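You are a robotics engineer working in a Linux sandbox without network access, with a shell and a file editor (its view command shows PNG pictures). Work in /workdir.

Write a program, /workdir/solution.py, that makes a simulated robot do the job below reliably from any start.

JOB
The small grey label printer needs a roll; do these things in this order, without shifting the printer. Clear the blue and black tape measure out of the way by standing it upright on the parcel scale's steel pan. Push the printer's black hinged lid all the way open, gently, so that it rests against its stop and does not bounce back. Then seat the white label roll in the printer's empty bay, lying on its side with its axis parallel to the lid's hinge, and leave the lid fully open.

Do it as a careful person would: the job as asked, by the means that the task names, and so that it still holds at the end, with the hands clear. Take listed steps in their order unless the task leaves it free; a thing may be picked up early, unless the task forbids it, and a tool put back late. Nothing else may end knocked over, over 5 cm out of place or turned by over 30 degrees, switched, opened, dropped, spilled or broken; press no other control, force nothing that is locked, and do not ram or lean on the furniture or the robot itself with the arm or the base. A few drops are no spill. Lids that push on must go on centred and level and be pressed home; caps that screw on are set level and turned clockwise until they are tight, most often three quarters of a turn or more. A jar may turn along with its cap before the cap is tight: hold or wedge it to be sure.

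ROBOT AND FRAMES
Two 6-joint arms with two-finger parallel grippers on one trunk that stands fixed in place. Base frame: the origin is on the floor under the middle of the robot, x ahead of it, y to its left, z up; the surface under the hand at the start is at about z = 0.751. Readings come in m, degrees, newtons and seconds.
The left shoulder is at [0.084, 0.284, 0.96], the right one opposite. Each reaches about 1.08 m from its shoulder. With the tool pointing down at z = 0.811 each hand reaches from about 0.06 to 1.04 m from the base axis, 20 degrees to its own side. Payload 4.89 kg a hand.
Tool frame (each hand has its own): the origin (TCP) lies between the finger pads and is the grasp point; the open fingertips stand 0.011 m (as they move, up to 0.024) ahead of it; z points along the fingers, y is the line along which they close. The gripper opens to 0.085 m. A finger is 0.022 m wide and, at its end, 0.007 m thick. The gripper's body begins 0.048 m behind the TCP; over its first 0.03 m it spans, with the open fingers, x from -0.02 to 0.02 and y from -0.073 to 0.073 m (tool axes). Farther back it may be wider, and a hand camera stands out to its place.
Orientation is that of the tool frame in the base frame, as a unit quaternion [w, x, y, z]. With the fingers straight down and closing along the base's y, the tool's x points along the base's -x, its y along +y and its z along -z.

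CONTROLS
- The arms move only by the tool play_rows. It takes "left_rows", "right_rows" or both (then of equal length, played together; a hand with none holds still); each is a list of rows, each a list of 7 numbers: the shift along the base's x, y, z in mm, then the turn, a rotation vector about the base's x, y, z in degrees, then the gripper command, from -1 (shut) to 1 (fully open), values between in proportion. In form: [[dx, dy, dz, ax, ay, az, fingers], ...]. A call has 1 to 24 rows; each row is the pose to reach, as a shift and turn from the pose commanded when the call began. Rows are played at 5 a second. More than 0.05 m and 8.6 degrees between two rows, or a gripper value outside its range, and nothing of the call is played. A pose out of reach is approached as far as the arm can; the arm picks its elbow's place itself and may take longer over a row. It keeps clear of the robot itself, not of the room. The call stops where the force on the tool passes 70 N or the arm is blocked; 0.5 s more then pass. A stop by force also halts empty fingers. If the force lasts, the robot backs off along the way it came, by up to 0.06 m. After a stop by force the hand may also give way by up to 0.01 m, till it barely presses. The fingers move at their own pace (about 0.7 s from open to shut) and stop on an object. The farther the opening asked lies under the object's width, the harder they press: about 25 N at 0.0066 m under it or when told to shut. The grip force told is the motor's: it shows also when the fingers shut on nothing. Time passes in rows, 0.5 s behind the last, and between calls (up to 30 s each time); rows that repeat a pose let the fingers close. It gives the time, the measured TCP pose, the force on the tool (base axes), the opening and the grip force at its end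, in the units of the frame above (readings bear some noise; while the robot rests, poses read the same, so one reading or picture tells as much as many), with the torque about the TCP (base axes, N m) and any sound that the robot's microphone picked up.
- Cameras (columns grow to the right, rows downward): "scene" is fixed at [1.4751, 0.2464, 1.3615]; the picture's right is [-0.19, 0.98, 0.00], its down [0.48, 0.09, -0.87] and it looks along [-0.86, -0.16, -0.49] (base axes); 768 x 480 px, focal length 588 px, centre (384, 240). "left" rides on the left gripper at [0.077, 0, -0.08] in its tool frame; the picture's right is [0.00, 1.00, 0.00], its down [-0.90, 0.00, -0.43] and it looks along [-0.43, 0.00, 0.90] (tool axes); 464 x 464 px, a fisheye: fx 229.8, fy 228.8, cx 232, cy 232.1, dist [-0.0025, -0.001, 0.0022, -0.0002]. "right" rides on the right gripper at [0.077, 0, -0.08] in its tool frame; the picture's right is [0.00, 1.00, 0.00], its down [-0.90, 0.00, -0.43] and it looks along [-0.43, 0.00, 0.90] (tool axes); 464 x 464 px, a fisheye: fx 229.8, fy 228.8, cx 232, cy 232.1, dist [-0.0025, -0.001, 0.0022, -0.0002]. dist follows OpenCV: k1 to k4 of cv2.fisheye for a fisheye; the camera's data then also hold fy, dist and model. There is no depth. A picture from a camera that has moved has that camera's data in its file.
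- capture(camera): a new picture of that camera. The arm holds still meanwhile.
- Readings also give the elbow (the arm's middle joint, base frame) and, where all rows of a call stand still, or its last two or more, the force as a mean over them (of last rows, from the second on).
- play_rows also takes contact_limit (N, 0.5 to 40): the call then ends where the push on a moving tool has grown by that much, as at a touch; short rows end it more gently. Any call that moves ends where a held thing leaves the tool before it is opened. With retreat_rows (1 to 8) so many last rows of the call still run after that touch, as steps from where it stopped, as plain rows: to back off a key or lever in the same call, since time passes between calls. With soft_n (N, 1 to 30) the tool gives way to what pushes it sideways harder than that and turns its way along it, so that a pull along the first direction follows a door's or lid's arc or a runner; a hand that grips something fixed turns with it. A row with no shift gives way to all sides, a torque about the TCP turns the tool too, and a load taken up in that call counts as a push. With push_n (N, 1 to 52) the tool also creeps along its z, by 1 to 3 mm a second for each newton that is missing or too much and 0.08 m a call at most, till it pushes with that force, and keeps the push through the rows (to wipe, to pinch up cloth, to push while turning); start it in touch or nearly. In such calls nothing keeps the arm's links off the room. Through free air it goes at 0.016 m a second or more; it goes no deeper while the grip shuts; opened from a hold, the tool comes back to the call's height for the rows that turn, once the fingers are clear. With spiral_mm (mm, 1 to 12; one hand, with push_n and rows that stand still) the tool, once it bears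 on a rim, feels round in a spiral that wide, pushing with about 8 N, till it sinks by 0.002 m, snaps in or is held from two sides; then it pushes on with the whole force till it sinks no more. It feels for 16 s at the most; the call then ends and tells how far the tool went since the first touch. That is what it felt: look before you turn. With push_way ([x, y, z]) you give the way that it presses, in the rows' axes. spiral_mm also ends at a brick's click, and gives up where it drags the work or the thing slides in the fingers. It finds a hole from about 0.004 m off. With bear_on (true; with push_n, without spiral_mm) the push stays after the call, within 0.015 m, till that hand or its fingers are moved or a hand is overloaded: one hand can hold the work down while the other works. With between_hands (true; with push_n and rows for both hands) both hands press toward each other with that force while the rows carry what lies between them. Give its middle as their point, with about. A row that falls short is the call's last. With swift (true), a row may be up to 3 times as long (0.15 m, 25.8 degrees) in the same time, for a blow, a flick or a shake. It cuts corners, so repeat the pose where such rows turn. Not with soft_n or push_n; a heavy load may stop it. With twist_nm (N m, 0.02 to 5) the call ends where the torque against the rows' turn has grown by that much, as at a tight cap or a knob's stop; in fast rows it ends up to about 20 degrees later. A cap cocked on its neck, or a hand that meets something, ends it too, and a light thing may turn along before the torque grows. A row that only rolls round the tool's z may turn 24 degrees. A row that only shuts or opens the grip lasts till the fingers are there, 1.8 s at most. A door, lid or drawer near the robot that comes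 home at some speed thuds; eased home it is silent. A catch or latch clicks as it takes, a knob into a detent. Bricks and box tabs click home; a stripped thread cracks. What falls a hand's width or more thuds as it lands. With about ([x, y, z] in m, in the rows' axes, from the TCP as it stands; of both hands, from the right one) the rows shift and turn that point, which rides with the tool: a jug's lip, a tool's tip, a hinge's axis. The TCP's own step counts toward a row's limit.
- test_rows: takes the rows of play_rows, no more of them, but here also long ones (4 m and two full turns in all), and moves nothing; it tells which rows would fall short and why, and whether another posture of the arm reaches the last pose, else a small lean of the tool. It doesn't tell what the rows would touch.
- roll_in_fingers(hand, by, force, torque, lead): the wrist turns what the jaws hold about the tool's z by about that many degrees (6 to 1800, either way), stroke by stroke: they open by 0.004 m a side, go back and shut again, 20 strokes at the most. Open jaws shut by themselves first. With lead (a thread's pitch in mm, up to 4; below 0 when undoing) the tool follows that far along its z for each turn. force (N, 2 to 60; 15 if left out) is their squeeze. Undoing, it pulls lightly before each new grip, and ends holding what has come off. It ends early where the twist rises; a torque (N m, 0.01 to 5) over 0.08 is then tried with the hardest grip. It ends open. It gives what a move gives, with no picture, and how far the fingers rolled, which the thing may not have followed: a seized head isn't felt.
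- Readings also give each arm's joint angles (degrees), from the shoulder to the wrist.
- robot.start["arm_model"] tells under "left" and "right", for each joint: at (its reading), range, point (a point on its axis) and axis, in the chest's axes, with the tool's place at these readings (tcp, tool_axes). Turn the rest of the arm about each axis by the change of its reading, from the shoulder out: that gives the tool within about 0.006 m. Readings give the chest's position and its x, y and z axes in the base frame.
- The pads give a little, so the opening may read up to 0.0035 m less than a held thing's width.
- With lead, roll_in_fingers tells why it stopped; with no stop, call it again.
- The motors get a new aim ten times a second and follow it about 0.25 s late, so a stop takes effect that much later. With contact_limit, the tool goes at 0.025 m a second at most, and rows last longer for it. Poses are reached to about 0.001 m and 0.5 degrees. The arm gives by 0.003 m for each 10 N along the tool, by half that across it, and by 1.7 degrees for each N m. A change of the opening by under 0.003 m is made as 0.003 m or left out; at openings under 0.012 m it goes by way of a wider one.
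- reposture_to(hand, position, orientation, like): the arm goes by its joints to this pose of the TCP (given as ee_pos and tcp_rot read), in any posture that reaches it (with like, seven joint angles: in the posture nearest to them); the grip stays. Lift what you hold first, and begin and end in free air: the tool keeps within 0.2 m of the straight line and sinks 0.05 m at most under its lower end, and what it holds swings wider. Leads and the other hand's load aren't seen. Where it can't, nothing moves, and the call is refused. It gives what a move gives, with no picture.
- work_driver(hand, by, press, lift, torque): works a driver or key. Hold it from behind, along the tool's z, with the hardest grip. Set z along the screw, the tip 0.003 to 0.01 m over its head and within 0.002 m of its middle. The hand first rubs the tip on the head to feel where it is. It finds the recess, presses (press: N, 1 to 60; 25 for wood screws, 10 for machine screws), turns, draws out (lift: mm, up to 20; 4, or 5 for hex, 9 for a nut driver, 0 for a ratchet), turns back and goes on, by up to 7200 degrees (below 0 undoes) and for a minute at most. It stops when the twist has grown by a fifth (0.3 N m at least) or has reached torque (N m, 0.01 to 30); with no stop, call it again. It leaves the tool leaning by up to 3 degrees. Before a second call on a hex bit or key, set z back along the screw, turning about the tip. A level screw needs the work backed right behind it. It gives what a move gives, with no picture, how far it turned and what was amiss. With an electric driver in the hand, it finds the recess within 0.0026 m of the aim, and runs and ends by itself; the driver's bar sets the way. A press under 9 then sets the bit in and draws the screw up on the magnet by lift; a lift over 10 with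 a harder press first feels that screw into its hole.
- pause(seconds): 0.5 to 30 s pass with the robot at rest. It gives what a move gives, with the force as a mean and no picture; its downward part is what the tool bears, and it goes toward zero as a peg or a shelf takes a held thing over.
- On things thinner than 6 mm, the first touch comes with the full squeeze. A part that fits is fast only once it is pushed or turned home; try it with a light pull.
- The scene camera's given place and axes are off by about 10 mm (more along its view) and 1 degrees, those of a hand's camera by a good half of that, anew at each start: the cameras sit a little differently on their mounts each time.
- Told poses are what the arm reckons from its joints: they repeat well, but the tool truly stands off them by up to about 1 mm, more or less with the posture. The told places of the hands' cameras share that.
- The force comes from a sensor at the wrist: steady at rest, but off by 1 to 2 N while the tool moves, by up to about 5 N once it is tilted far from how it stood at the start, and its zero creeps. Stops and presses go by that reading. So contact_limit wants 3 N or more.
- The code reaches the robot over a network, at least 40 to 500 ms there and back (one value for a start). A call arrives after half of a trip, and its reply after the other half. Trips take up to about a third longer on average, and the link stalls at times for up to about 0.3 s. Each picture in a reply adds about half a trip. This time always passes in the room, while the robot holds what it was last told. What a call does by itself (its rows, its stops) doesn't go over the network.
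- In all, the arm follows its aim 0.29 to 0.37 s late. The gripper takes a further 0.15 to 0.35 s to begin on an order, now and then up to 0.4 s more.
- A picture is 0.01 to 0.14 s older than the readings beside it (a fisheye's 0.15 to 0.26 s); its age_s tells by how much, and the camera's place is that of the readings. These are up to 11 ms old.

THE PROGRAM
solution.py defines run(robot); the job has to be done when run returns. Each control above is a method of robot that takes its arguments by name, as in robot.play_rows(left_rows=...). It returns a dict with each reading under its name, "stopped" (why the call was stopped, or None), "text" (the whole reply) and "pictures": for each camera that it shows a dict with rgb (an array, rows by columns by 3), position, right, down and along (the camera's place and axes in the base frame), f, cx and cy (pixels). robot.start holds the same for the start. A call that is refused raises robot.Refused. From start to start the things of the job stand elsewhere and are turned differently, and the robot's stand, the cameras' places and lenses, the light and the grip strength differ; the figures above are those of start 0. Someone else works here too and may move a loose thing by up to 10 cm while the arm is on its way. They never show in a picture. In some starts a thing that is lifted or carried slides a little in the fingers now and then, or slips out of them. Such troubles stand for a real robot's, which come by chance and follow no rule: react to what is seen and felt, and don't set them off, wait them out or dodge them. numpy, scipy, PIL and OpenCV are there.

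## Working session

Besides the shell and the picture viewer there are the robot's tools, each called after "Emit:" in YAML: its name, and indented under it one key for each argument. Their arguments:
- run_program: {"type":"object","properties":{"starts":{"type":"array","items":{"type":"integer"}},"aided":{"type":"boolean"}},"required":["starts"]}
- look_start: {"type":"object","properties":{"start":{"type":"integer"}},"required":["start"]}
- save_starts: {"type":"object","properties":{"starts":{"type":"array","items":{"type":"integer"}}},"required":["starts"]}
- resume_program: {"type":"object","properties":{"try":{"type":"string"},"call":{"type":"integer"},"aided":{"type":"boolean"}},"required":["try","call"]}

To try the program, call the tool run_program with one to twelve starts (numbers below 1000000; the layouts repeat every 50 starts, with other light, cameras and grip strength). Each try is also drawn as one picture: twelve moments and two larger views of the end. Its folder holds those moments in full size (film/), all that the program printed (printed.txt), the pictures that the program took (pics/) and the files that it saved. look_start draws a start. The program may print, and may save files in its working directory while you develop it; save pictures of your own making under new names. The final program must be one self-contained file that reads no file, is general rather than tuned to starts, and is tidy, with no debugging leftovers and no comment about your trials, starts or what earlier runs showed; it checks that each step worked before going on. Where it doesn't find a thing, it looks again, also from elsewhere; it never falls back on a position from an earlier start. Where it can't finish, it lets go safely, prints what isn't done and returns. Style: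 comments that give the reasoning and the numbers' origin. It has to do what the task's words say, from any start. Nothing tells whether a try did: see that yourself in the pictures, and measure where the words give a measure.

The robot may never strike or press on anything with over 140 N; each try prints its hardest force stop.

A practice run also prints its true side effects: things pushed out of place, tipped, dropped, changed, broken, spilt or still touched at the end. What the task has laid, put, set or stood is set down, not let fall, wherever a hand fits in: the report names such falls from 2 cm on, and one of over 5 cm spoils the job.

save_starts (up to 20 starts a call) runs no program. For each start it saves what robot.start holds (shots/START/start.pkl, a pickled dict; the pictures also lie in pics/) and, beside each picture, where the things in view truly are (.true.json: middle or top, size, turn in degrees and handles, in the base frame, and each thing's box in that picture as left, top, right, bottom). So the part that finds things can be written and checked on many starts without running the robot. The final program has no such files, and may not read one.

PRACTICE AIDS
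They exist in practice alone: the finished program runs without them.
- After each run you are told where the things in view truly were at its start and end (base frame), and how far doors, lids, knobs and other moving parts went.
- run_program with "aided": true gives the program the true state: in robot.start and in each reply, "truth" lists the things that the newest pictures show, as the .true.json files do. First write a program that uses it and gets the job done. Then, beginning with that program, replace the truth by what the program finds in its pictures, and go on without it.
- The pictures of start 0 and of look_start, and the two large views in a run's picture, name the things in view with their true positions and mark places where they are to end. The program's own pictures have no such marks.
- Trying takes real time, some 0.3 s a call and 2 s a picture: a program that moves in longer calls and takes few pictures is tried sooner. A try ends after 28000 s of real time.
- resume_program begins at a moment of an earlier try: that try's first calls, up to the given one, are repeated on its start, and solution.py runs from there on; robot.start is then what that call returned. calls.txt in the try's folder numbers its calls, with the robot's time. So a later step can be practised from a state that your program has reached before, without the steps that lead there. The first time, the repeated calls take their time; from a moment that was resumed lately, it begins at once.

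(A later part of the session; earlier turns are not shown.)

Emit:
run_program:
  starts: [50040,50142,50243,50345,50447,50548,50649,50719,50802,50911,51026,51135]

```text
start 50040: the program ran to its end; ended at 380 s after 127 calls; force stops 0; side effects: none; picture: runs/085_start50040/film.png
truly, at the start (base frame, m): tape measure middle [0.951, 0.146, 0.904], turned -87.0 degrees; scale platter top [0.793, -0.117, 0.806], turned 8.0 degrees; printer lid middle [0.949, 0.146, 0.865], turned to -0.0 degrees (shut 0.0, open 100.0); label roll middle [0.353, -0.037, 0.786], turned 90.0 degrees; bench lamp switch middle [0.566, 0.366, 1.14], turned to 8.0 degrees (shut -8.0, open 8.0); cleaning rag middle [0.446, 0.244, 0.748], its own corners [[0.305, 0.284, 0.747], [0.306, 0.281, 0.749], [0.562, 0.328, 0.749], [0.562, 0.33, 0.747]], 52% lying open; daylight lamp box middle [0.63, -0.409, 0.859], turned -87.0 degrees
truly, at the end (base frame, m): tape measure middle [0.794, -0.114, 0.84], turned -152.0 degrees; scale platter top [0.793, -0.117, 0.806], turned 8.0 degrees; printer lid middle [1.022, 0.147, 0.925], turned to 100.0 degrees (shut 0.0, open 100.0); label roll middle [0.944, 0.152, 0.806], turned 92.0 degrees; daylight lamp box middle [0.634, -0.544, 0.859], turned -82.0 degrees; long carton flap middle [0.747, -0.724, 1.049], turned to 120.0 degrees (shut 0.0, open 120.0); daylight lamp box middle [0.63, -0.409, 0.859], turned -87.0 degrees
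truly, parts that move: printer lid turns from 0 (shut) to 100 (open) degrees: -0 at the start, -0 to 100 on the way, 100 at the end; bench lamp switch turns from -8 (shut) to 8 (open) degrees: 8 at the start, 8 to 8 on the way, 8 at the end; long carton flap turns from 0 (shut) to 120 (open) degrees: 120 at the start, -0.2 to 120 on the way, 120 at the end; printer switch turns from -8 (shut) to 8 (open) degrees: -8 at the start, -8 to -8 on the way, -8 at the end; print button slides from 0 (shut) to 3 (open) mm: -0 at the start, -0 to -0 on the way, -0 at the end; tare button slides from 0 (shut) to 3 (open) mm: -0 at the start, -0 to -0 on the way, -0 at the end; scale switch turns from -8 (shut) to 8 (open) degrees: 8 at the start, 8 to 8 on the way, 8 at the end; long carton flap turns from 0 (shut) to 120 (open) degrees: -0.2 at the start, -0.2 to -0.2 on the way, -0.2 at the end

start 50142: the program ran to its end; ended at 452 s after 153 calls; force stops 0; side effects: none; picture: runs/085_start50142/film.png
truly, at the start (base frame, m): tape measure middle [0.912, 0.085, 0.904], turned -95.0 degrees; scale platter top [0.693, -0.207, 0.806], turned 171.0 degrees; printer lid middle [0.91, 0.086, 0.865], turned to -0.0 degrees (shut 0.0, open 100.0); label roll middle [0.338, 0.076, 0.787], turned 139.0 degrees; bench lamp switch middle [0.559, 0.354, 1.14], turned to 8.0 degrees (shut -8.0, open 8.0); daylight lamp box middle [0.521, -0.423, 0.86], turned -95.0 degrees; parcel scale middle [0.698, -0.177, 0.777], turned 171.0 degrees; scale switch middle [0.592, -0.026, 0.792], turned to 8.0 degrees (shut -8.0, open 8.0); short carton flap middle [0.767, -0.5, 1.044], turned to 120.0 degrees (shut 0.0, open 120.0); tare button middle [0.656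, -0.036, 0.793], slid to -0.0 (shut 0.0, open 0.003); daylight lamp box middle [0.508, -0.558, 0.86], turned -90.0 degrees; print button middle [0.801, 0.14, 0.874], slid to -0.0 (shut 0.0, open 0.003); cleaning rag middle [0.424, 0.249, 0.748], its own corners [[0.289, 0.307, 0.747], [0.29, 0.304, 0.749], [0.549, 0.316, 0.749], [0.55, 0.318, 0.748]], 52% lying open
truly, at the end (base frame, m): tape measure middle [0.695, -0.208, 0.84], turned -148.0 degrees; scale platter top [0.693, -0.207, 0.806], turned 171.0 degrees; printer lid middle [0.983, 0.083, 0.925], turned to 100.0 degrees (shut 0.0, open 100.0); label roll middle [0.906, 0.089, 0.806], turned -94.0 degrees; long carton flap middle [0.597, -0.751, 1.049], turned to 120.0 degrees (shut 0.0, open 120.0); daylight lamp box middle [0.508, -0.558, 0.86], turned -90.0 degrees; short carton flap middle [0.767, -0.5, 1.044], turned to 120.0 degrees (shut 0.0, open 120.0); daylight lamp box middle [0.521, -0.423, 0.86], turned -95.0 degrees; daylight lamp box middle [0.499, -0.692, 0.86], turned -99.0 degrees
truly, parts that move: printer lid turns from 0 (shut) to 100 (open) degrees: -0 at the start, -0 to 100 on the way, 100 at the end; bench lamp switch turns from -8 (shut) to 8 (open) degrees: 8 at the start, 8 to 8 on the way, 8 at the end; scale switch turns from -8 (shut) to 8 (open) degrees: 8 at the start, 8 to 8 on the way, 8 at the end; short carton flap turns from 0 (shut) to 120 (open) degrees: 120 at the start, 120 to 120 on the way, 120 at the end; tare button slides from 0 (shut) to 3 (open) mm: -0 at the start, -0 to -0 on the way, -0 at the end; print button slides from 0 (shut) to 3 (open) mm: -0 at the start, -0 to -0 on the way, -0 at the end; long carton flap turns from 0 (shut) to 120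 (open) degrees: 120 at the start, 120 to 120 on the way, 120 at the end; printer switch turns from -8 (shut) to 8 (open) degrees: -8 at the start, -8 to -8 on the way, -8 at the end

start 50243: the program ran to its end; ended at 428 s after 138 calls; force stops 0; side effects: none; picture: runs/085_start50243/film.png
truly, at the start (base frame, m): tape measure middle [0.869, 0.205, 0.917], turned -92.0 degrees; scale platter top [0.801, -0.123, 0.82], turned -92.0 degrees; printer lid middle [0.867, 0.205, 0.878], turned to -0.0 degrees (shut 0.0, open 100.0); label roll middle [0.536, -0.058, 0.799], turned -89.0 degrees; bench lamp switch middle [0.504, 0.457, 1.153], turned to 8.0 degrees (shut -8.0, open 8.0); daylight lamp box middle [0.502, -0.321, 0.872], turned -92.0 degrees; short carton flap middle [0.75, -0.387, 1.056], turned to 120.0 degrees (shut 0.0, open 120.0); tare button middle [0.634, -0.178, 0.808], slid to -0.0 (shut 0.0, open 0.003); scale switch middle [0.632, -0.243, 0.808], turned to 8.0 degrees (shut -8.0, open 8.0); print button middle [0.756, 0.254, 0.886], slid to -0.0 (shut 0.0, open 0.003); daylight lamp box middle [0.494, -0.456, 0.872], turned -87.0 degrees; cleaning rag middle [0.374, 0.346, 0.761], its own corners [[0.237, 0.398, 0.76], [0.238, 0.394, 0.762], [0.496, 0.419, 0.762], [0.497, 0.421, 0.76]], 52% lying open; printer switch middle [0.752, 0.164, 0.887], turned to -8.0 degrees (shut -8.0, open 8.0); daylight lamp box middle [0.69, -0.458, 0.883], turned -2.0 degrees; parcel scale middle [0.771, -0.122, 0.791], turned -92.0 degrees
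truly, at the end (base frame, m): tape measure middle [0.797, -0.117, 0.854], turned -170.0 degrees; scale platter top [0.801, -0.123, 0.82], turned -92.0 degrees; printer lid middle [0.94, 0.203, 0.938], turned to 100.0 degrees (shut 0.0, open 100.0); label roll middle [0.863, 0.21, 0.818], turned -92.0 degrees; long carton flap middle [0.592, -0.645, 1.061], turned to 120.0 degrees (shut 0.0, open 120.0); daylight lamp box middle [0.494, -0.456, 0.872], turned -87.0 degrees; daylight lamp box middle [0.492, -0.591, 0.872], turned -96.0 degrees; short carton flap middle [0.75, -0.387, 1.056], turned to 120.0 degrees (shut 0.0, open 120.0); daylight lamp box middle [0.502, -0.321, 0.872], turned -92.0 degrees; daylight lamp box middle [0.484, -0.721, 0.872], turned -89.0 degrees; daylight lamp box middle [0.687, -0.534, 0.883], turned -2.0 degrees; daylight lamp box middle [0.69, -0.458, 0.883], turned -2.0 degrees
truly, parts that move: printer lid turns from 0 (shut) to 100 (open) degrees: -0 at the start, -0 to 100 on the way, 100 at the end; bench lamp switch turns from -8 (shut) to 8 (open) degrees: 8 at the start, 8 to 8 on the way, 8 at the end; short carton flap turns from 0 (shut) to 120 (open) degrees: 120 at the start, 120 to 120 on the way, 120 at the end; tare button slides from 0 (shut) to 3 (open) mm: -0 at the start, -0 to -0 on the way, -0 at the end; scale switch turns from -8 (shut) to 8 (open) degrees: 8 at the start, 8 to 8 on the way, 8 at the end; print button slides from 0 (shut) to 3 (open) mm: -0 at the start, -0 to -0 on the way, -0 at the end; printer switch turns from -8 (shut) to 8 (open) degrees: -8 at the start, -8 to -8 on the way, -8 at the end; long carton flap turns from 0 (shut) to 120 (open) degrees: 120 at the start, 120 to 120 on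 the way, 120 at the end

start 50345: the program ran to its end; ended at 416 s after 142 calls; force stops 0; side effects: none; picture: runs/085_start50345/film.png
truly, at the start (base frame, m): tape measure middle [0.933, 0.168, 0.899], turned -95.0 degrees; scale platter top [0.768, -0.171, 0.803], turned 82.0 degrees; printer lid middle [0.931, 0.168, 0.861], turned to -0.0 degrees (shut 0.0, open 100.0); label roll middle [0.418, -0.175, 0.782], turned 113.0 degrees; bench lamp switch middle [0.58, 0.437, 1.135], turned to 8.0 degrees (shut -8.0, open 8.0); short carton flap middle [0.788, -0.417, 1.039], turned to 120.0 degrees (shut 0.0, open 120.0); daylight lamp box middle [0.543, -0.34, 0.855], turned -95.0 degrees; daylight lamp box middle [0.529, -0.475, 0.855], turned -90.0 degrees; daylight lamp box middle [0.725, -0.485, 0.866], turned -5.0 degrees; cleaning rag middle [0.446, 0.331, 0.743], its own corners [[0.31, 0.39, 0.743], [0.312, 0.386, 0.744], [0.571, 0.399, 0.745], [0.571, 0.401, 0.743]], 52% lying open; parcel scale middle [0.798, -0.176, 0.774], turned 82.0 degrees; print button middle [0.823, 0.223, 0.869], slid to -0.0 (shut 0.0, open 0.003)
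truly, at the end (base frame, m): tape measure middle [0.718, -0.165, 0.836], turned -118.0 degrees; scale platter top [0.768, -0.171, 0.803], turned 82.0 degrees; printer lid middle [1.005, 0.163, 0.921], turned to 100.0 degrees (shut 0.0, open 100.0); label roll middle [0.928, 0.168, 0.801], turned 85.0 degrees; long carton flap middle [0.618, -0.668, 1.044], turned to 120.0 degrees (shut 0.0, open 120.0); daylight lamp box middle [0.529, -0.475, 0.855], turned -90.0 degrees; daylight lamp box middle [0.52, -0.61, 0.855], turned -99.0 degrees; short carton flap middle [0.788, -0.417, 1.039], turned to 120.0 degrees (shut 0.0, open 120.0); daylight lamp box middle [0.543, -0.34, 0.855], turned -95.0 degrees
truly, parts that move: printer lid turns from 0 (shut) to 100 (open) degrees: -0 at the start, -0 to 100 on the way, 100 at the end; bench lamp switch turns from -8 (shut) to 8 (open) degrees: 8 at the start, 8 to 8 on the way, 8 at the end; short carton flap turns from 0 (shut) to 120 (open) degrees: 120 at the start, 120 to 120 on the way, 120 at the end; print button slides from 0 (shut) to 3 (open) mm: -0 at the start, -0 to -0 on the way, -0 at the end; long carton flap turns from 0 (shut) to 120 (open) degrees: 120 at the start, 120 to 120 on the way, 120 at the end; printer switch turns from -8 (shut) to 8 (open) degrees: -8 at the start, -8 to -8 on the way, -8 at the end; scale switch turns from -8 (shut) to 8 (open) degrees: 8 at the start, 8 to 8 on the way, 8 at the end; tare button slides from 0 (shut) to 3 (open) mm: -0 at the start, -0 to -0 on the way, -0 at the end

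start 50447: the program ran to its end; ended at 397 s after 135 calls; force stops 0; side effects: none; picture: runs/085_start50447/film.png
truly, at the start (base frame, m): tape measure middle [0.894, 0.242, 0.901], turned -86.0 degrees; scale platter top [0.865, -0.092, 0.804], turned -86.0 degrees; printer lid middle [0.893, 0.242, 0.862], turned to -0.0 degrees (shut 0.0, open 100.0); label roll middle [0.317, 0.054, 0.783], turned 56.0 degrees; bench lamp switch middle [0.503, 0.449, 1.136], turned to 8.0 degrees (shut -8.0, open 8.0); daylight lamp box middle [0.591, -0.323, 0.856], turned -86.0 degrees; tare button middle [0.707, -0.166, 0.792], slid to -0.0 (shut 0.0, open 0.003); scale switch middle [0.712, -0.231, 0.792], turned to 8.0 degrees (shut -8.0, open 8.0); short carton flap middle [0.846, -0.36, 1.04], turned to 120.0 degrees (shut 0.0, open 120.0); print button middle [0.776, 0.278, 0.87], slid to -0.0 (shut 0.0, open 0.003); printer switch middle [0.783, 0.188, 0.871], turned to -8.0 degrees (shut -8.0, open 8.0); cleaning rag middle [0.387, 0.324, 0.744], its own corners [[0.244, 0.359, 0.744], [0.246, 0.356, 0.746], [0.499, 0.411, 0.746], [0.499, 0.413, 0.744]], 52% lying open
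truly, at the end (base frame, m): tape measure middle [0.866, -0.092, 0.838], turned -166.0 degrees; scale platter top [0.865, -0.092, 0.804], turned -86.0 degrees; printer lid middle [0.966, 0.248, 0.922], turned to 100.0 degrees (shut 0.0, open 100.0); label roll middle [0.888, 0.249, 0.802], turned -85.0 degrees; long carton flap middle [0.719, -0.635, 1.045], turned to 120.0 degrees (shut 0.0, open 120.0); daylight lamp box middle [0.6, -0.458, 0.856], turned -81.0 degrees; daylight lamp box middle [0.613, -0.593, 0.856], turned -90.0 degrees
truly, parts that move: printer lid turns from 0 (shut) to 100 (open) degrees: -0 at the start, -0 to 100 on the way, 100 at the end; bench lamp switch turns from -8 (shut) to 8 (open) degrees: 8 at the start, 8 to 8 on the way, 8 at the end; tare button slides from 0 (shut) to 3 (open) mm: -0 at the start, -0 to -0 on the way, -0 at the end; scale switch turns from -8 (shut) to 8 (open) degrees: 8 at the start, 8 to 8 on the way, 8 at the end; short carton flap turns from 0 (shut) to 120 (open) degrees: 120 at the start, 120 to 120 on the way, 120 at the end; print button slides from 0 (shut) to 3 (open) mm: -0 at the start, -0 to -0 on the way, -0 at the end; printer switch turns from -8 (shut) to 8 (open) degrees: -8 at the start, -8 to -8 on the way, -8 at the end; long carton flap turns from 0 (shut) to 120 (open) degrees: 120 at the start, 120 to 120 on the way, 120 at the end

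start 50548: the program ran to its end; ended at 352 s after 123 calls; force stops 0; side effects: none; picture: runs/085_start50548/film.png
truly, at the start (base frame, m): tape measure middle [0.878, 0.166, 0.911], turned -90.0 degrees; scale platter top [0.825, -0.165, 0.814], turned -90.0 degrees; printer lid middle [0.876, 0.166, 0.872], turned to -0.0 degrees (shut 0.0, open 100.0); label roll middle [0.52, 0.022, 0.793], turned -151.0 degrees; bench lamp switch middle [0.501, 0.4, 1.146], turned to 8.0 degrees (shut -8.0, open 8.0); daylight lamp box middle [0.536, -0.377, 0.866], turned -90.0 degrees; short carton flap middle [0.788, -0.431, 1.05], turned to 120.0 degrees (shut 0.0, open 120.0); tare button middle [0.662, -0.228, 0.802], slid to -0.0 (shut 0.0, open 0.003); scale switch middle [0.662, -0.293, 0.802], turned to 8.0 degrees (shut -8.0, open 8.0); print button middle [0.763, 0.21, 0.88], slid to -0.0 (shut 0.0, open 0.003); daylight lamp box middle [0.535, -0.512, 0.866], turned -85.0 degrees
truly, at the end (base frame, m): tape measure middle [0.824, -0.159, 0.848], turned -168.0 degrees; scale platter top [0.825, -0.165, 0.814], turned -90.0 degrees; printer lid middle [0.949, 0.168, 0.932], turned to 100.0 degrees (shut 0.0, open 100.0); label roll middle [0.871, 0.167, 0.812], turned -89.0 degrees; bench lamp switch middle [0.501, 0.4, 1.146], turned to 8.0 degrees (shut -8.0, open 8.0); long carton flap middle [0.642, -0.696, 1.055], turned to 120.0 degrees (shut 0.0, open 120.0); daylight lamp box middle [0.535, -0.512, 0.866], turned -85.0 degrees; daylight lamp box middle [0.536, -0.377, 0.866], turned -90.0 degrees; daylight lamp box middle [0.539, -0.647, 0.866], turned -94.0 degrees; short carton flap middle [0.788, -0.431, 1.05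], turned to 120.0 degrees (shut 0.0, open 120.0)
truly, parts that move: printer lid turns from 0 (shut) to 100 (open) degrees: -0 at the start, -0 to 100 on the way, 100 at the end; bench lamp switch turns from -8 (shut) to 8 (open) degrees: 8 at the start, 8 to 8 on the way, 8 at the end; short carton flap turns from 0 (shut) to 120 (open) degrees: 120 at the start, 120 to 120 on the way, 120 at the end; tare button slides from 0 (shut) to 3 (open) mm: -0 at the start, -0 to -0 on the way, -0 at the end; scale switch turns from -8 (shut) to 8 (open) degrees: 8 at the start, 8 to 8 on the way, 8 at the end; print button slides from 0 (shut) to 3 (open) mm: -0 at the start, -0 to -0 on the way, -0 at the end; long carton flap turns from 0 (shut) to 120 (open) degrees: 120 at the start, 120 to 120 on the way, 120 at the end; printer switch turns from -8 (shut) to 8 (open) degrees: -8 at the start, -8 to -8 on the way, -8 at the end

start 50649: the program ran to its end; ended at 378 s after 126 calls; force stops 0; side effects: none; picture: runs/085_start50649/film.png
truly, at the start (base frame, m): tape measure middle [0.877, 0.189, 0.905], turned -93.0 degrees; scale platter top [0.802, -0.169, 0.808], turned -92.0 degrees; printer lid middle [0.875, 0.189, 0.866], turned to -0.0 degrees (shut 0.0, open 100.0); label roll middle [0.381, 0.155, 0.787], turned 2.0 degrees; bench lamp switch middle [0.515, 0.446, 1.14], turned to 8.0 degrees (shut -8.0, open 8.0); daylight lamp box middle [0.504, -0.332, 0.86], turned -93.0 degrees; short carton flap middle [0.752, -0.401, 1.044], turned to 120.0 degrees (shut 0.0, open 120.0); tare button middle [0.636, -0.225, 0.796], slid to -0.0 (shut 0.0, open 0.003); scale switch middle [0.633, -0.29, 0.796], turned to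 8.0 degrees (shut -8.0, open 8.0); print button middle [0.764, 0.24, 0.874], slid to -0.0 (shut 0.0, open 0.003); daylight lamp box middle [0.495, -0.467, 0.86], turned -88.0 degrees; printer switch middle [0.76, 0.15, 0.875], turned to -8.0 degrees (shut -8.0, open 8.0); parcel scale middle [0.772, -0.168, 0.779], turned -92.0 degrees; daylight lamp box middle [0.691, -0.471, 0.871], turned -3.0 degrees
truly, at the end (base frame, m): tape measure middle [0.796, -0.161, 0.842], turned 150.0 degrees; printer lid middle [0.949, 0.186, 0.926], turned to 100.0 degrees (shut 0.0, open 100.0); label roll middle [0.871, 0.191, 0.806], turned 87.0 degrees; long carton flap middle [0.59, -0.657, 1.049], turned to 120.0 degrees (shut 0.0, open 120.0); daylight lamp box middle [0.495, -0.467, 0.86], turned -88.0 degrees; short carton flap middle [0.752, -0.401, 1.044], turned to 120.0 degrees (shut 0.0, open 120.0); daylight lamp box middle [0.491, -0.602, 0.86], turned -97.0 degrees; daylight lamp box middle [0.504, -0.332, 0.86], turned -93.0 degrees; daylight lamp box middle [0.482, -0.732, 0.86], turned -90.0 degrees
truly, parts that move: printer lid turns from 0 (shut) to 100 (open) degrees: -0 at the start, -0 to 100 on the way, 100 at the end; bench lamp switch turns from -8 (shut) to 8 (open) degrees: 8 at the start, 8 to 8 on the way, 8 at the end; short carton flap turns from 0 (shut) to 120 (open) degrees: 120 at the start, 120 to 120 on the way, 120 at the end; tare button slides from 0 (shut) to 3 (open) mm: -0 at the start, -0 to -0 on the way, -0 at the end; scale switch turns from -8 (shut) to 8 (open) degrees: 8 at the start, 8 to 8 on the way, 8 at the end; print button slides from 0 (shut) to 3 (open) mm: -0 at the start, -0 to -0 on the way, -0 at the end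; printer switch turns from -8 (shut) to 8 (open) degrees: -8 at the start, -8 to -8 on the way, -8 at the end; long carton flap turns from 0 (shut) to 120 (open) degrees: 120 at the start, 120 to 120 on the way, 120 at the end

start 50719: the program ran to its end; ended at 558 s after 172 calls; force stops 0; side effects: none; picture: runs/085_start50719/film.png
truly, at the start (base frame, m): tape measure middle [0.71, -0.037, 0.915], turned 51.0 degrees; scale platter top [0.961, 0.184, 0.819], turned 51.0 degrees; printer lid middle [0.712, -0.038, 0.877], turned to -0.0 degrees (shut 0.0, open 100.0); label roll middle [1.003, -0.182, 0.8], turned 175.0 degrees; label printer plug middle [0.607, -0.259, 0.831], turned 141.0 degrees; bench lamp switch middle [0.851, -0.458, 1.151], turned to 8.0 degrees (shut -8.0, open 8.0); print button middle [0.771, -0.145, 0.885], slid to -0.0 (shut 0.0, open 0.003)
truly, at the end (base frame, m): tape measure middle [0.864, 0.14, 0.852], turned 52.0 degrees; scale platter top [0.961, 0.184, 0.819], turned 51.0 degrees; printer lid middle [0.654, 0.008, 0.937], turned to 100.0 degrees (shut 0.0, open 100.0); label roll middle [0.711, -0.046, 0.817], turned -129.0 degrees; long carton flap middle [0.73, 0.462, 1.006], turned to -0.2 degrees (shut 0.0, open 120.0); bench lamp switch middle [0.851, -0.458, 1.151], turned to 8.0 degrees (shut -8.0, open 8.0)
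truly, parts that move: printer lid turns from 0 (shut) to 100 (open) degrees: -0 at the start, -0 to 100 on the way, 100 at the end; bench lamp switch turns from -8 (shut) to 8 (open) degrees: 8 at the start, 8 to 8 on the way, 8 at the end; print button slides from 0 (shut) to 3 (open) mm: -0 at the start, -0 to -0 on the way, -0 at the end; long carton flap turns from 0 (shut) to 120 (open) degrees: -0.2 at the start, -0.2 to -0.2 on the way, -0.2 at the end; printer switch turns from -8 (shut) to 8 (open) degrees: -8 at the start, -8 to -8 on the way, -8 at the end; tare button slides from 0 (shut) to 3 (open) mm: -0 at the start, -0 to -0 on the way, -0 at the end; long carton flap turns from 0 (shut) to 120 (open) degrees: -0.2 at the start, -0.2 to -0.2 on the way, -0.2 at the end; long carton flap turns from 0 (shut) to 120 (open) degrees: -0.2 at the start, -0.2 to -0.2 on the way, -0.2 at the end

start 50802: the program ran to its end; ended at 706 s after 218 calls; force stops 0; side effects: none; picture: runs/085_start50802/film.png
truly, at the start (base frame, m): tape measure middle [0.857, 0.166, 0.916], turned -92.0 degrees; scale platter top [0.791, -0.162, 0.82], turned -92.0 degrees; printer lid middle [0.856, 0.166, 0.877], turned to -0.0 degrees (shut 0.0, open 100.0); label roll middle [0.502, -0.071, 0.799], turned -41.0 degrees; bench lamp switch middle [0.491, 0.417, 1.152], turned to 8.0 degrees (shut -8.0, open 8.0); short carton flap middle [0.742, -0.426, 1.056], turned to 120.0 degrees (shut 0.0, open 120.0); daylight lamp box middle [0.493, -0.361, 0.872], turned -92.0 degrees; tare button middle [0.625, -0.218, 0.807], slid to -0.0 (shut 0.0, open 0.003); print button middle [0.744, 0.215, 0.886], slid to -0.0 (shut 0.0, open 0.003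); scale switch middle [0.623, -0.283, 0.807], turned to 8.0 degrees (shut -8.0, open 8.0); printer switch middle [0.741, 0.125, 0.886], turned to -8.0 degrees (shut -8.0, open 8.0); cleaning rag middle [0.362, 0.305, 0.76], its own corners [[0.224, 0.356, 0.759], [0.226, 0.353, 0.761], [0.484, 0.379, 0.761], [0.484, 0.381, 0.76]], 52% lying open; parcel scale middle [0.761, -0.161, 0.791], turned -92.0 degrees
truly, at the end (base frame, m): tape measure middle [0.79, -0.16, 0.853], turned -172.0 degrees; scale platter top [0.791, -0.162, 0.82], turned -92.0 degrees; printer lid middle [0.929, 0.164, 0.937], turned to 100.0 degrees (shut 0.0, open 100.0); label roll middle [0.851, 0.17, 0.818], turned 88.0 degrees; bench lamp switch middle [0.491, 0.417, 1.152], turned to 8.0 degrees (shut -8.0, open 8.0); long carton flap middle [0.584, -0.685, 1.061], turned to 120.0 degrees (shut 0.0, open 120.0); daylight lamp box middle [0.486, -0.496, 0.872], turned -87.0 degrees; short carton flap middle [0.742, -0.426, 1.056], turned to 120.0 degrees (shut 0.0, open 120.0); daylight lamp box middle [0.484, -0.631, 0.872], turned -96.0 degrees; daylight lamp box middle [0.493, -0.361, 0.872], turned -92.0 degrees; daylight lamp box middle [0.682, -0.497, 0.883], turned -2.0 degrees; daylight lamp box middle [0.679, -0.573, 0.883], turned -2.0 degrees
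truly, parts that move: printer lid turns from 0 (shut) to 100 (open) degrees: -0 at the start, -0 to 100 on the way, 100 at the end; bench lamp switch turns from -8 (shut) to 8 (open) degrees: 8 at the start, 8 to 8 on the way, 8 at the end; short carton flap turns from 0 (shut) to 120 (open) degrees: 120 at the start, 120 to 120 on the way, 120 at the end; tare button slides from 0 (shut) to 3 (open) mm: -0 at the start, -0 to -0 on the way, -0 at the end; print button slides from 0 (shut) to 3 (open) mm: -0 at the start, -0 to -0 on the way, -0 at the end; scale switch turns from -8 (shut) to 8 (open) degrees: 8 at the start, 8 to 8 on the way, 8 at the end; printer switch turns from -8 (shut) to 8 (open) degrees: -8 at the start, -8 to -8 on the way, -8 at the end; long carton flap turns from 0 (shut) to 120 (open) degrees: 120 at the start, 120 to 120 on the way, 120 at the end

start 50911: the program ran to its end; ended at 372 s after 126 calls; force stops 0; side effects: none; picture: runs/085_start50911/film.png
truly, at the start (base frame, m): tape measure middle [0.874, 0.25, 0.905], turned -85.0 degrees; scale platter top [0.848, -0.084, 0.809], turned -85.0 degrees; printer lid middle [0.872, 0.25, 0.867], turned to -0.0 degrees (shut 0.0, open 100.0); label roll middle [0.468, -0.181, 0.788], turned -153.0 degrees; bench lamp switch middle [0.48, 0.454, 1.141], turned to 8.0 degrees (shut -8.0, open 8.0); daylight lamp box middle [0.576, -0.318, 0.861], turned -85.0 degrees; short carton flap middle [0.831, -0.352, 1.045], turned to 120.0 degrees (shut 0.0, open 120.0); tare button middle [0.69, -0.16, 0.796], slid to -0.0 (shut 0.0, open 0.003); scale switch middle [0.695, -0.225, 0.796], turned to 8.0 degrees (shut -8.0, open 8.0); daylight lamp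 box middle [0.586, -0.453, 0.861], turned -80.0 degrees; print button middle [0.756, 0.285, 0.875], slid to -0.0 (shut 0.0, open 0.003); printer switch middle [0.763, 0.195, 0.875], turned to -8.0 degrees (shut -8.0, open 8.0)
truly, at the end (base frame, m): tape measure middle [0.851, -0.086, 0.842], turned -146.0 degrees; printer lid middle [0.945, 0.256, 0.927], turned to 100.0 degrees (shut 0.0, open 100.0); label roll middle [0.868, 0.251, 0.807], turned -85.0 degrees; long carton flap middle [0.706, -0.628, 1.05], turned to 120.0 degrees (shut 0.0, open 120.0); daylight lamp box middle [0.586, -0.453, 0.861], turned -80.0 degrees; daylight lamp box middle [0.6, -0.587, 0.861], turned -89.0 degrees; daylight lamp box middle [0.576, -0.318, 0.861], turned -85.0 degrees
truly, parts that move: printer lid turns from 0 (shut) to 100 (open) degrees: -0 at the start, -0 to 100 on the way, 100 at the end; bench lamp switch turns from -8 (shut) to 8 (open) degrees: 8 at the start, 8 to 8 on the way, 8 at the end; short carton flap turns from 0 (shut) to 120 (open) degrees: 120 at the start, 120 to 120 on the way, 120 at the end; tare button slides from 0 (shut) to 3 (open) mm: -0 at the start, -0 to -0 on the way, -0 at the end; scale switch turns from -8 (shut) to 8 (open) degrees: 8 at the start, 8 to 8 on the way, 8 at the end; print button slides from 0 (shut) to 3 (open) mm: -0 at the start, -0 to -0 on the way, -0 at the end; printer switch turns from -8 (shut) to 8 (open) degrees: -8 at the start, -8 to -8 on the way, -8 at the end; long carton flap turns from 0 (shut) to 120 (open) degrees: 120 at the start, 120 to 120 on the way, 120 at the end

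start 51026: the program ran to its end; ended at 405 s after 138 calls; force stops 0; side effects: none; picture: runs/085_start51026/film.png
truly, at the start (base frame, m): tape measure middle [0.88, 0.183, 0.898], turned -94.0 degrees; scale platter top [0.803, -0.142, 0.801], turned -94.0 degrees; printer lid middle [0.879, 0.183, 0.859], turned to -0.0 degrees (shut 0.0, open 100.0); label roll middle [0.422, -0.167, 0.78], turned 151.0 degrees; bench lamp switch middle [0.523, 0.446, 1.134], turned to 8.0 degrees (shut -8.0, open 8.0); print button middle [0.769, 0.236, 0.868], slid to -0.0 (shut 0.0, open 0.003); printer switch middle [0.763, 0.147, 0.868], turned to -8.0 degrees (shut -8.0, open 8.0); daylight lamp box middle [0.498, -0.331, 0.853], turned -94.0 degrees; cleaning rag middle [0.39, 0.339, 0.742], its own corners [[0.254, 0.395, 0.741], [0.256, 0.392, 0.743], [0.515, 0.409, 0.743], [0.515, 0.411, 0.741]], 52% lying open; short carton flap middle [0.744, -0.404, 1.038], turned to 120.0 degrees (shut 0.0, open 120.0); tare button middle [0.635, -0.192, 0.789], slid to -0.0 (shut 0.0, open 0.003)
truly, at the end (base frame, m): tape measure middle [0.797, -0.136, 0.835], turned -172.0 degrees; printer lid middle [0.952, 0.178, 0.919], turned to 100.0 degrees (shut 0.0, open 100.0); label roll middle [0.875, 0.185, 0.799], turned -94.0 degrees; long carton flap middle [0.578, -0.658, 1.043], turned to 120.0 degrees (shut 0.0, open 120.0); daylight lamp box middle [0.486, -0.466, 0.853], turned -89.0 degrees; short carton flap middle [0.744, -0.404, 1.038], turned to 120.0 degrees (shut 0.0, open 120.0); daylight lamp box middle [0.48, -0.601, 0.853], turned -98.0 degrees; daylight lamp box middle [0.498, -0.331, 0.853], turned -94.0 degrees
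truly, parts that move: printer lid turns from 0 (shut) to 100 (open) degrees: -0 at the start, -0 to 100 on the way, 100 at the end; bench lamp switch turns from -8 (shut) to 8 (open) degrees: 8 at the start, 8 to 8 on the way, 8 at the end; print button slides from 0 (shut) to 3 (open) mm: -0 at the start, -0 to -0 on the way, -0 at the end; printer switch turns from -8 (shut) to 8 (open) degrees: -8 at the start, -8 to -8 on the way, -8 at the end; short carton flap turns from 0 (shut) to 120 (open) degrees: 120 at the start, 120 to 120 on the way, 120 at the end; tare button slides from 0 (shut) to 3 (open) mm: -0 at the start, -0 to -0 on the way, -0 at the end; long carton flap turns from 0 (shut) to 120 (open) degrees: 120 at the start, 120 to 120 on the way, 120 at the end; long carton flap turns from 0 (shut) to 120 (open) degrees: 120 at the start, 120 to 120 on the way, 120 at the end

start 51135: the program ran to its end; ended at 376 s after 132 calls; force stops 0; side effects: none; picture: runs/085_start51135/film.png
truly, at the start (base frame, m): tape measure middle [0.951, 0.116, 0.909], turned -96.0 degrees; scale platter top [0.861, -0.206, 0.813], turned -96.0 degrees; printer lid middle [0.949, 0.116, 0.871], turned to -0.0 degrees (shut 0.0, open 100.0); label roll middle [0.368, 0.038, 0.792], turned 78.0 degrees; bench lamp switch middle [0.604, 0.392, 1.145], turned to 8.0 degrees (shut -8.0, open 8.0); daylight lamp box middle [0.549, -0.384, 0.865], turned -96.0 degrees; tare button middle [0.691, -0.25, 0.8], slid to -0.0 (shut 0.0, open 0.003); short carton flap middle [0.793, -0.466, 1.049], turned to 120.0 degrees (shut 0.0, open 120.0); scale switch middle [0.684, -0.315, 0.8], turned to 8.0 degrees (shut -8.0, open 8.0); cleaning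 rag middle [0.467, 0.29, 0.753], its own corners [[0.333, 0.351, 0.753], [0.334, 0.348, 0.755], [0.593, 0.355, 0.755], [0.594, 0.357, 0.753]], 52% lying open
truly, at the end (base frame, m): tape measure middle [0.821, -0.111, 0.846], turned -176.0 degrees; scale platter top [0.861, -0.206, 0.813], turned -96.0 degrees; printer lid middle [1.022, 0.109, 0.931], turned to 100.0 degrees (shut 0.0, open 100.0); label roll middle [0.945, 0.12, 0.811], turned 84.0 degrees; label roll bay top [0.945, 0.117, 0.771], turned -96.0 degrees; long carton flap middle [0.617, -0.713, 1.054], turned to 120.0 degrees (shut 0.0, open 120.0); daylight lamp box middle [0.533, -0.518, 0.865], turned -91.0 degrees; daylight lamp box middle [0.549, -0.384, 0.865], turned -96.0 degrees; daylight lamp box middle [0.521, -0.652, 0.865], turned -100.0 degrees; short carton flap middle [0.793, -0.466, 1.049], turned to 120.0 degrees (shut 0.0, open 120.0)
truly, parts that move: printer lid turns from 0 (shut) to 100 (open) degrees: -0 at the start, -0 to 100 on the way, 100 at the end; bench lamp switch turns from -8 (shut) to 8 (open) degrees: 8 at the start, 8 to 8 on the way, 8 at the end; tare button slides from 0 (shut) to 3 (open) mm: -0 at the start, -0 to -0 on the way, -0 at the end; short carton flap turns from 0 (shut) to 120 (open) degrees: 120 at the start, 120 to 120 on the way, 120 at the end; scale switch turns from -8 (shut) to 8 (open) degrees: 8 at the start, 8 to 8 on the way, 8 at the end; long carton flap turns from 0 (shut) to 120 (open) degrees: 120 at the start, 120 to 120 on the way, 120 at the end; printer switch turns from -8 (shut) to 8 (open) degrees: -8 at the start, -8 to -8 on the way, -8 at the end; print button slides from 0 (shut) to 3 (open) mm: -0 at the start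, -0 to -0 on the way, -0 at the end
```

```bash
cd /workdir && cmp solution.py final_v6.py && echo same && wc -l solution.py && ls runs | grep '^085' && for s in 50719 50802; do echo == $s; ls runs/085_start$s; cat runs/085_start$s/printed.txt; done
```

```text
same
1524 solution.py
085_start50040
085_start50142
085_start50243
085_start50345
085_start50447
085_start50548
085_start50649
085_start50719
085_start50802
085_start50911
085_start51026
085_start51135
== 50719
calls.txt
film
film.png
pics
printed.txt
solution.py
== 50802
calls.txt
film
film.png
pics
printed.txt
solution.py
```

```bash
cd /workdir && for s in 50719 50802; do echo == $s; cut -c1-170 runs/085_start$s/calls.txt | head -230; done | head -420
```

```text
== 50719
1 3.7 s play_rows
2 6.7 s play_rows
3 7.0 s capture
4 13.0 s play_rows
5 14.9 s play_rows
6 15.3 s capture
7 21.6 s play_rows
8 26.5 s play_rows
9 26.8 s capture
10 33.5 s play_rows
11 36.4 s play_rows
12 36.7 s capture
13 43.7 s play_rows
14 45.7 s play_rows
15 46.0 s capture
16 53.2 s play_rows
17 54.3 s play_rows
18 54.7 s capture
19 59.1 s play_rows
20 59.4 s capture
21 62.6 s play_rows
22 63.0 s capture
23 70.4 s play_rows
24 72.3 s play_rows
25 72.7 s capture
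26 75.8 s play_rows
27 76.2 s capture
28 98.2 s play_rows
29 98.5 s capture
30 100.6 s play_rows
31 103.8 s play_rows
32 106.5 s play_rows
33 108.1 s play_rows
34 114.1 s play_rows
35 115.6 s play_rows
36 123.5 s play_rows
37 127.4 s play_rows
38 129.1 s play_rows
39 131.6 s play_rows
40 133.4 s play_rows
41 136.4 s play_rows
42 136.7 s capture
43 139.2 s play_rows
44 139.5 s capture
45 146.8 s play_rows
46 150.6 s play_rows
47 150.9 s capture
48 155.7 s play_rows
49 156.0 s capture
50 172.5 s play_rows
51 172.8 s capture
52 179.1 s play_rows
53 180.2 s play_rows
54 180.6 s capture
55 185.4 s play_rows
56 187.4 s play_rows
57 190.2 s play_rows
58 191.9 s play_rows
59 193.1 s play_rows
60 195.4 s play_rows
61 197.3 s play_rows
62 200.4 s play_rows
63 202.6 s play_rows
64 204.0 s play_rows
65 208.2 s play_rows
66 209.6 s play_rows
67 210.7 s play_rows
68 213.6 s play_rows
69 215.5 s play_rows
70 216.6 s play_rows
71 220.1 s play_rows
72 221.9 s play_rows
73 223.0 s play_rows
74 226.6 s play_rows
75 228.6 s play_rows
76 234.3 s play_rows
77 240.2 s play_rows
78 242.8 s play_rows
79 244.1 s pause
80 245.7 s play_rows
81 247.2 s play_rows
82 248.8 s play_rows
83 250.3 s play_rows
84 251.9 s play_rows
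85 253.4 s play_rows
86 255.0 s play_rows
87 256.5 s play_rows
88 258.1 s play_rows
89 259.6 s play_rows
90 261.1 s play_rows
91 262.7 s play_rows
92 264.9 s play_rows
93 266.4 s play_rows
94 270.2 s play_rows
95 270.5 s capture
96 277.7 s play_rows
97 280.7 s play_rows
98 281.0 s capture
99 287.7 s play_rows
100 291.6 s play_rows
101 291.9 s capture
102 297.9 s play_rows
103 299.1 s play_rows
104 299.4 s capture
105 308.2 s play_rows
106 308.6 s capture
107 313.2 s play_rows
108 313.6 s capture
109 317.0 s play_rows
110 317.4 s capture
111 324.5 s play_rows
112 327.3 s play_rows
113 327.6 s capture
114 333.3 s play_rows
115 333.6 s capture
116 348.1 s play_rows
117 348.4 s capture
118 349.9 s play_rows
119 353.8 s play_rows
120 355.7 s play_rows
121 357.4 s play_rows
122 358.6 s play_rows
123 361.0 s play_rows
124 362.9 s play_rows
125 394.9 s play_rows
126 401.1 s play_rows
127 404.7 s play_rows
128 406.3 s play_rows
129 408.5 s play_rows
130 410.4 s play_rows
131 416.3 s play_rows
132 417.4 s play_rows
133 417.8 s capture
134 421.2 s play_rows
135 421.5 s capture
136 428.0 s play_rows
137 431.0 s play_rows
138 431.3 s capture
139 435.3 s play_rows
140 435.6 s capture
141 445.2 s play_rows
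142 445.6 s capture
143 447.1 s play_rows
144 450.8 s play_rows
145 453.0 s play_rows
146 454.7 s play_rows
147 478.8 s play_rows
148 485.5 s play_rows
149 487.3 s play_rows
150 491.2 s play_rows
151 493.2 s play_rows
152 495.1 s play_rows
153 496.7 s play_rows
154 498.9 s play_rows
155 499.2 s capture
156 505.5 s play_rows
157 506.6 s play_rows
158 507.0 s capture
159 511.2 s play_rows
160 511.5 s capture
161 516.0 s play_rows
162 516.3 s capture
163 519.8 s play_rows
164 520.1 s capture
165 522.5 s play_rows
166 522.8 s capture
167 530.1 s play_rows
168 533.9 s play_rows
169 534.2 s capture
170 539.0 s play_rows
171 539.3 s capture
172 557.7 s play_rows
== 50802
1 3.5 s play_rows
2 9.3 s play_rows
3 10.4 s play_rows
4 10.8 s capture
5 17.0 s play_rows
6 18.9 s play_rows
7 19.3 s capture
8 23.8 s play_rows
9 24.2 s capture
10 31.1 s play_rows
11 34.8 s play_rows
12 35.1 s capture
13 42.3 s play_rows
14 43.5 s play_rows
15 43.8 s capture
16 48.5 s play_rows
17 48.9 s capture
18 52.1 s play_rows
19 52.4 s capture
20 60.8 s play_rows
21 62.7 s play_rows
22 63.0 s capture
23 69.0 s play_rows
24 74.7 s play_rows
25 75.8 s play_rows
26 76.2 s capture
27 96.8 s play_rows
28 97.2 s capture
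29 99.2 s play_rows
30 102.4 s play_rows
31 105.1 s play_rows
32 106.6 s play_rows
33 110.5 s play_rows
34 112.0 s play_rows
35 112.7 s play_rows
36 115.5 s play_rows
37 118.6 s play_rows
38 121.5 s play_rows
39 121.9 s capture
40 125.1 s play_rows
41 125.4 s capture
42 132.7 s play_rows
43 135.6 s play_rows
44 136.0 s capture
45 142.0 s play_rows
46 146.3 s play_rows
47 146.7 s capture
48 166.2 s play_rows
49 166.6 s capture
50 168.6 s play_rows
51 171.7 s play_rows
52 174.2 s play_rows
53 175.7 s play_rows
54 189.6 s play_rows
55 194.1 s play_rows
56 195.7 s play_rows
57 198.1 s play_rows
58 199.9 s play_rows
59 202.7 s play_rows
60 203.0 s capture
61 205.4 s play_rows
62 205.8 s capture
63 213.0 s play_rows
64 217.5 s play_rows
65 217.8 s capture
66 220.8 s play_rows
67 221.1 s capture
68 237.7 s play_rows
69 238.1 s capture
70 244.8 s play_rows
71 246.7 s play_rows
72 249.5 s play_rows
73 251.2 s play_rows
74 252.3 s play_rows
75 254.4 s play_rows
76 256.1 s play_rows
77 259.2 s play_rows
78 261.4 s play_rows
79 262.7 s play_rows
80 266.8 s play_rows
81 268.1 s play_rows
82 269.2 s play_rows
83 272.5 s play_rows
84 274.6 s play_rows
85 275.7 s play_rows
86 278.9 s play_rows
87 280.5 s play_rows
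88 281.7 s play_rows
89 285.6 s play_rows
90 287.8 s play_rows
91 293.5 s play_rows
92 299.3 s play_rows
93 301.8 s play_rows
94 303.2 s pause
95 304.7 s play_rows
96 306.2 s play_rows
97 307.7 s play_rows
98 309.2 s play_rows
99 310.7 s play_rows
100 312.2 s play_rows
101 313.8 s play_rows
102 315.3 s play_rows
103 316.8 s play_rows
104 318.3 s play_rows
105 320.2 s play_rows
106 321.7 s play_rows
107 325.1 s play_rows
108 325.5 s capture
109 329.7 s play_rows
110 330.1 s capture
111 336.6 s play_rows
112 341.7 s play_rows
113 342.1 s capture
114 346.4 s play_rows
115 346.8 s capture
116 357.8 s play_rows
117 358.1 s capture
118 359.6 s play_rows
119 363.5 s play_rows
120 365.6 s play_rows
121 367.9 s play_rows
122 380.1 s play_rows
123 381.6 s play_rows
124 388.1 s play_rows
125 394.0 s play_rows
126 395.7 s play_rows
127 399.8 s play_rows
128 401.9 s play_rows
129 403.9 s play_rows
130 405.9 s play_rows
131 408.1 s play_rows
132 408.5 s capture
133 414.7 s play_rows
134 417.4 s play_rows
135 417.8 s capture
136 422.8 s play_rows
137 423.2 s capture
138 427.8 s play_rows
139 428.2 s capture
140 432.6 s play_rows
141 437.2 s play_rows
142 439.3 s play_rows
143 441.4 s play_rows
144 443.8 s play_rows
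145 445.6 s play_rows
146 451.0 s play_rows
147 452.8 s play_rows
148 455.3 s play_rows
149 457.1 s play_rows
150 458.8 s play_rows
151 460.4 s play_rows
152 462.6 s play_rows
153 464.7 s play_rows
154 466.9 s play_rows
155 467.2 s capture
156 473.4 s play_rows
157 476.1 s play_rows
158 476.5 s capture
159 481.5 s play_rows
160 481.9 s capture
161 486.7 s play_rows
162 487.1 s capture
163 497.0 s play_rows
164 498.1 s play_rows
165 501.8 s play_rows
166 503.9 s play_rows
167 505.6 s play_rows
168 521.0 s play_rows
169 529.2 s play_rows
170 533.7 s play_rows
171 535.4 s play_rows
172 536.8 s play_rows
173 539.0 s play_rows
174 540.7 s play_rows
175 545.3 s play_rows
176 545.7 s capture
177 550.7 s play_rows
178 551.1 s capture
179 557.6 s play_rows
180 560.3 s play_rows
181 560.7 s capture
182 566.6 s play_rows
183 569.5 s play_rows
184 569.9 s capture
185 580.4 s play_rows
186 580.7 s capture
187 582.2 s play_rows
188 586.1 s play_rows
189 588.4 s play_rows
190 590.1 s play_rows
191 614.0 s play_rows
192 620.7 s play_rows
193 622.4 s play_rows
194 625.6 s play_rows
195 629.8 s play_rows
196 632.4 s play_rows
197 635.3 s play_rows
198 638.0 s play_rows
199 638.4 s capture
200 644.6 s play_rows
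201 646.5 s play_rows
202 646.9 s capture
203 651.1 s play_rows
204 651.4 s capture
205 655.1 s play_rows
206 655.5 s capture
207 659.5 s play_rows
208 659.9 s capture
209 662.2 s play_rows
210 662.6 s capture
211 669.8 s play_rows
212 672.5 s play_rows
213 672.8 s capture
214 678.8 s play_rows
215 682.5 s play_rows
216 682.9 s capture
217 701.7 s play_rows
218 705.4 s play_rows
```

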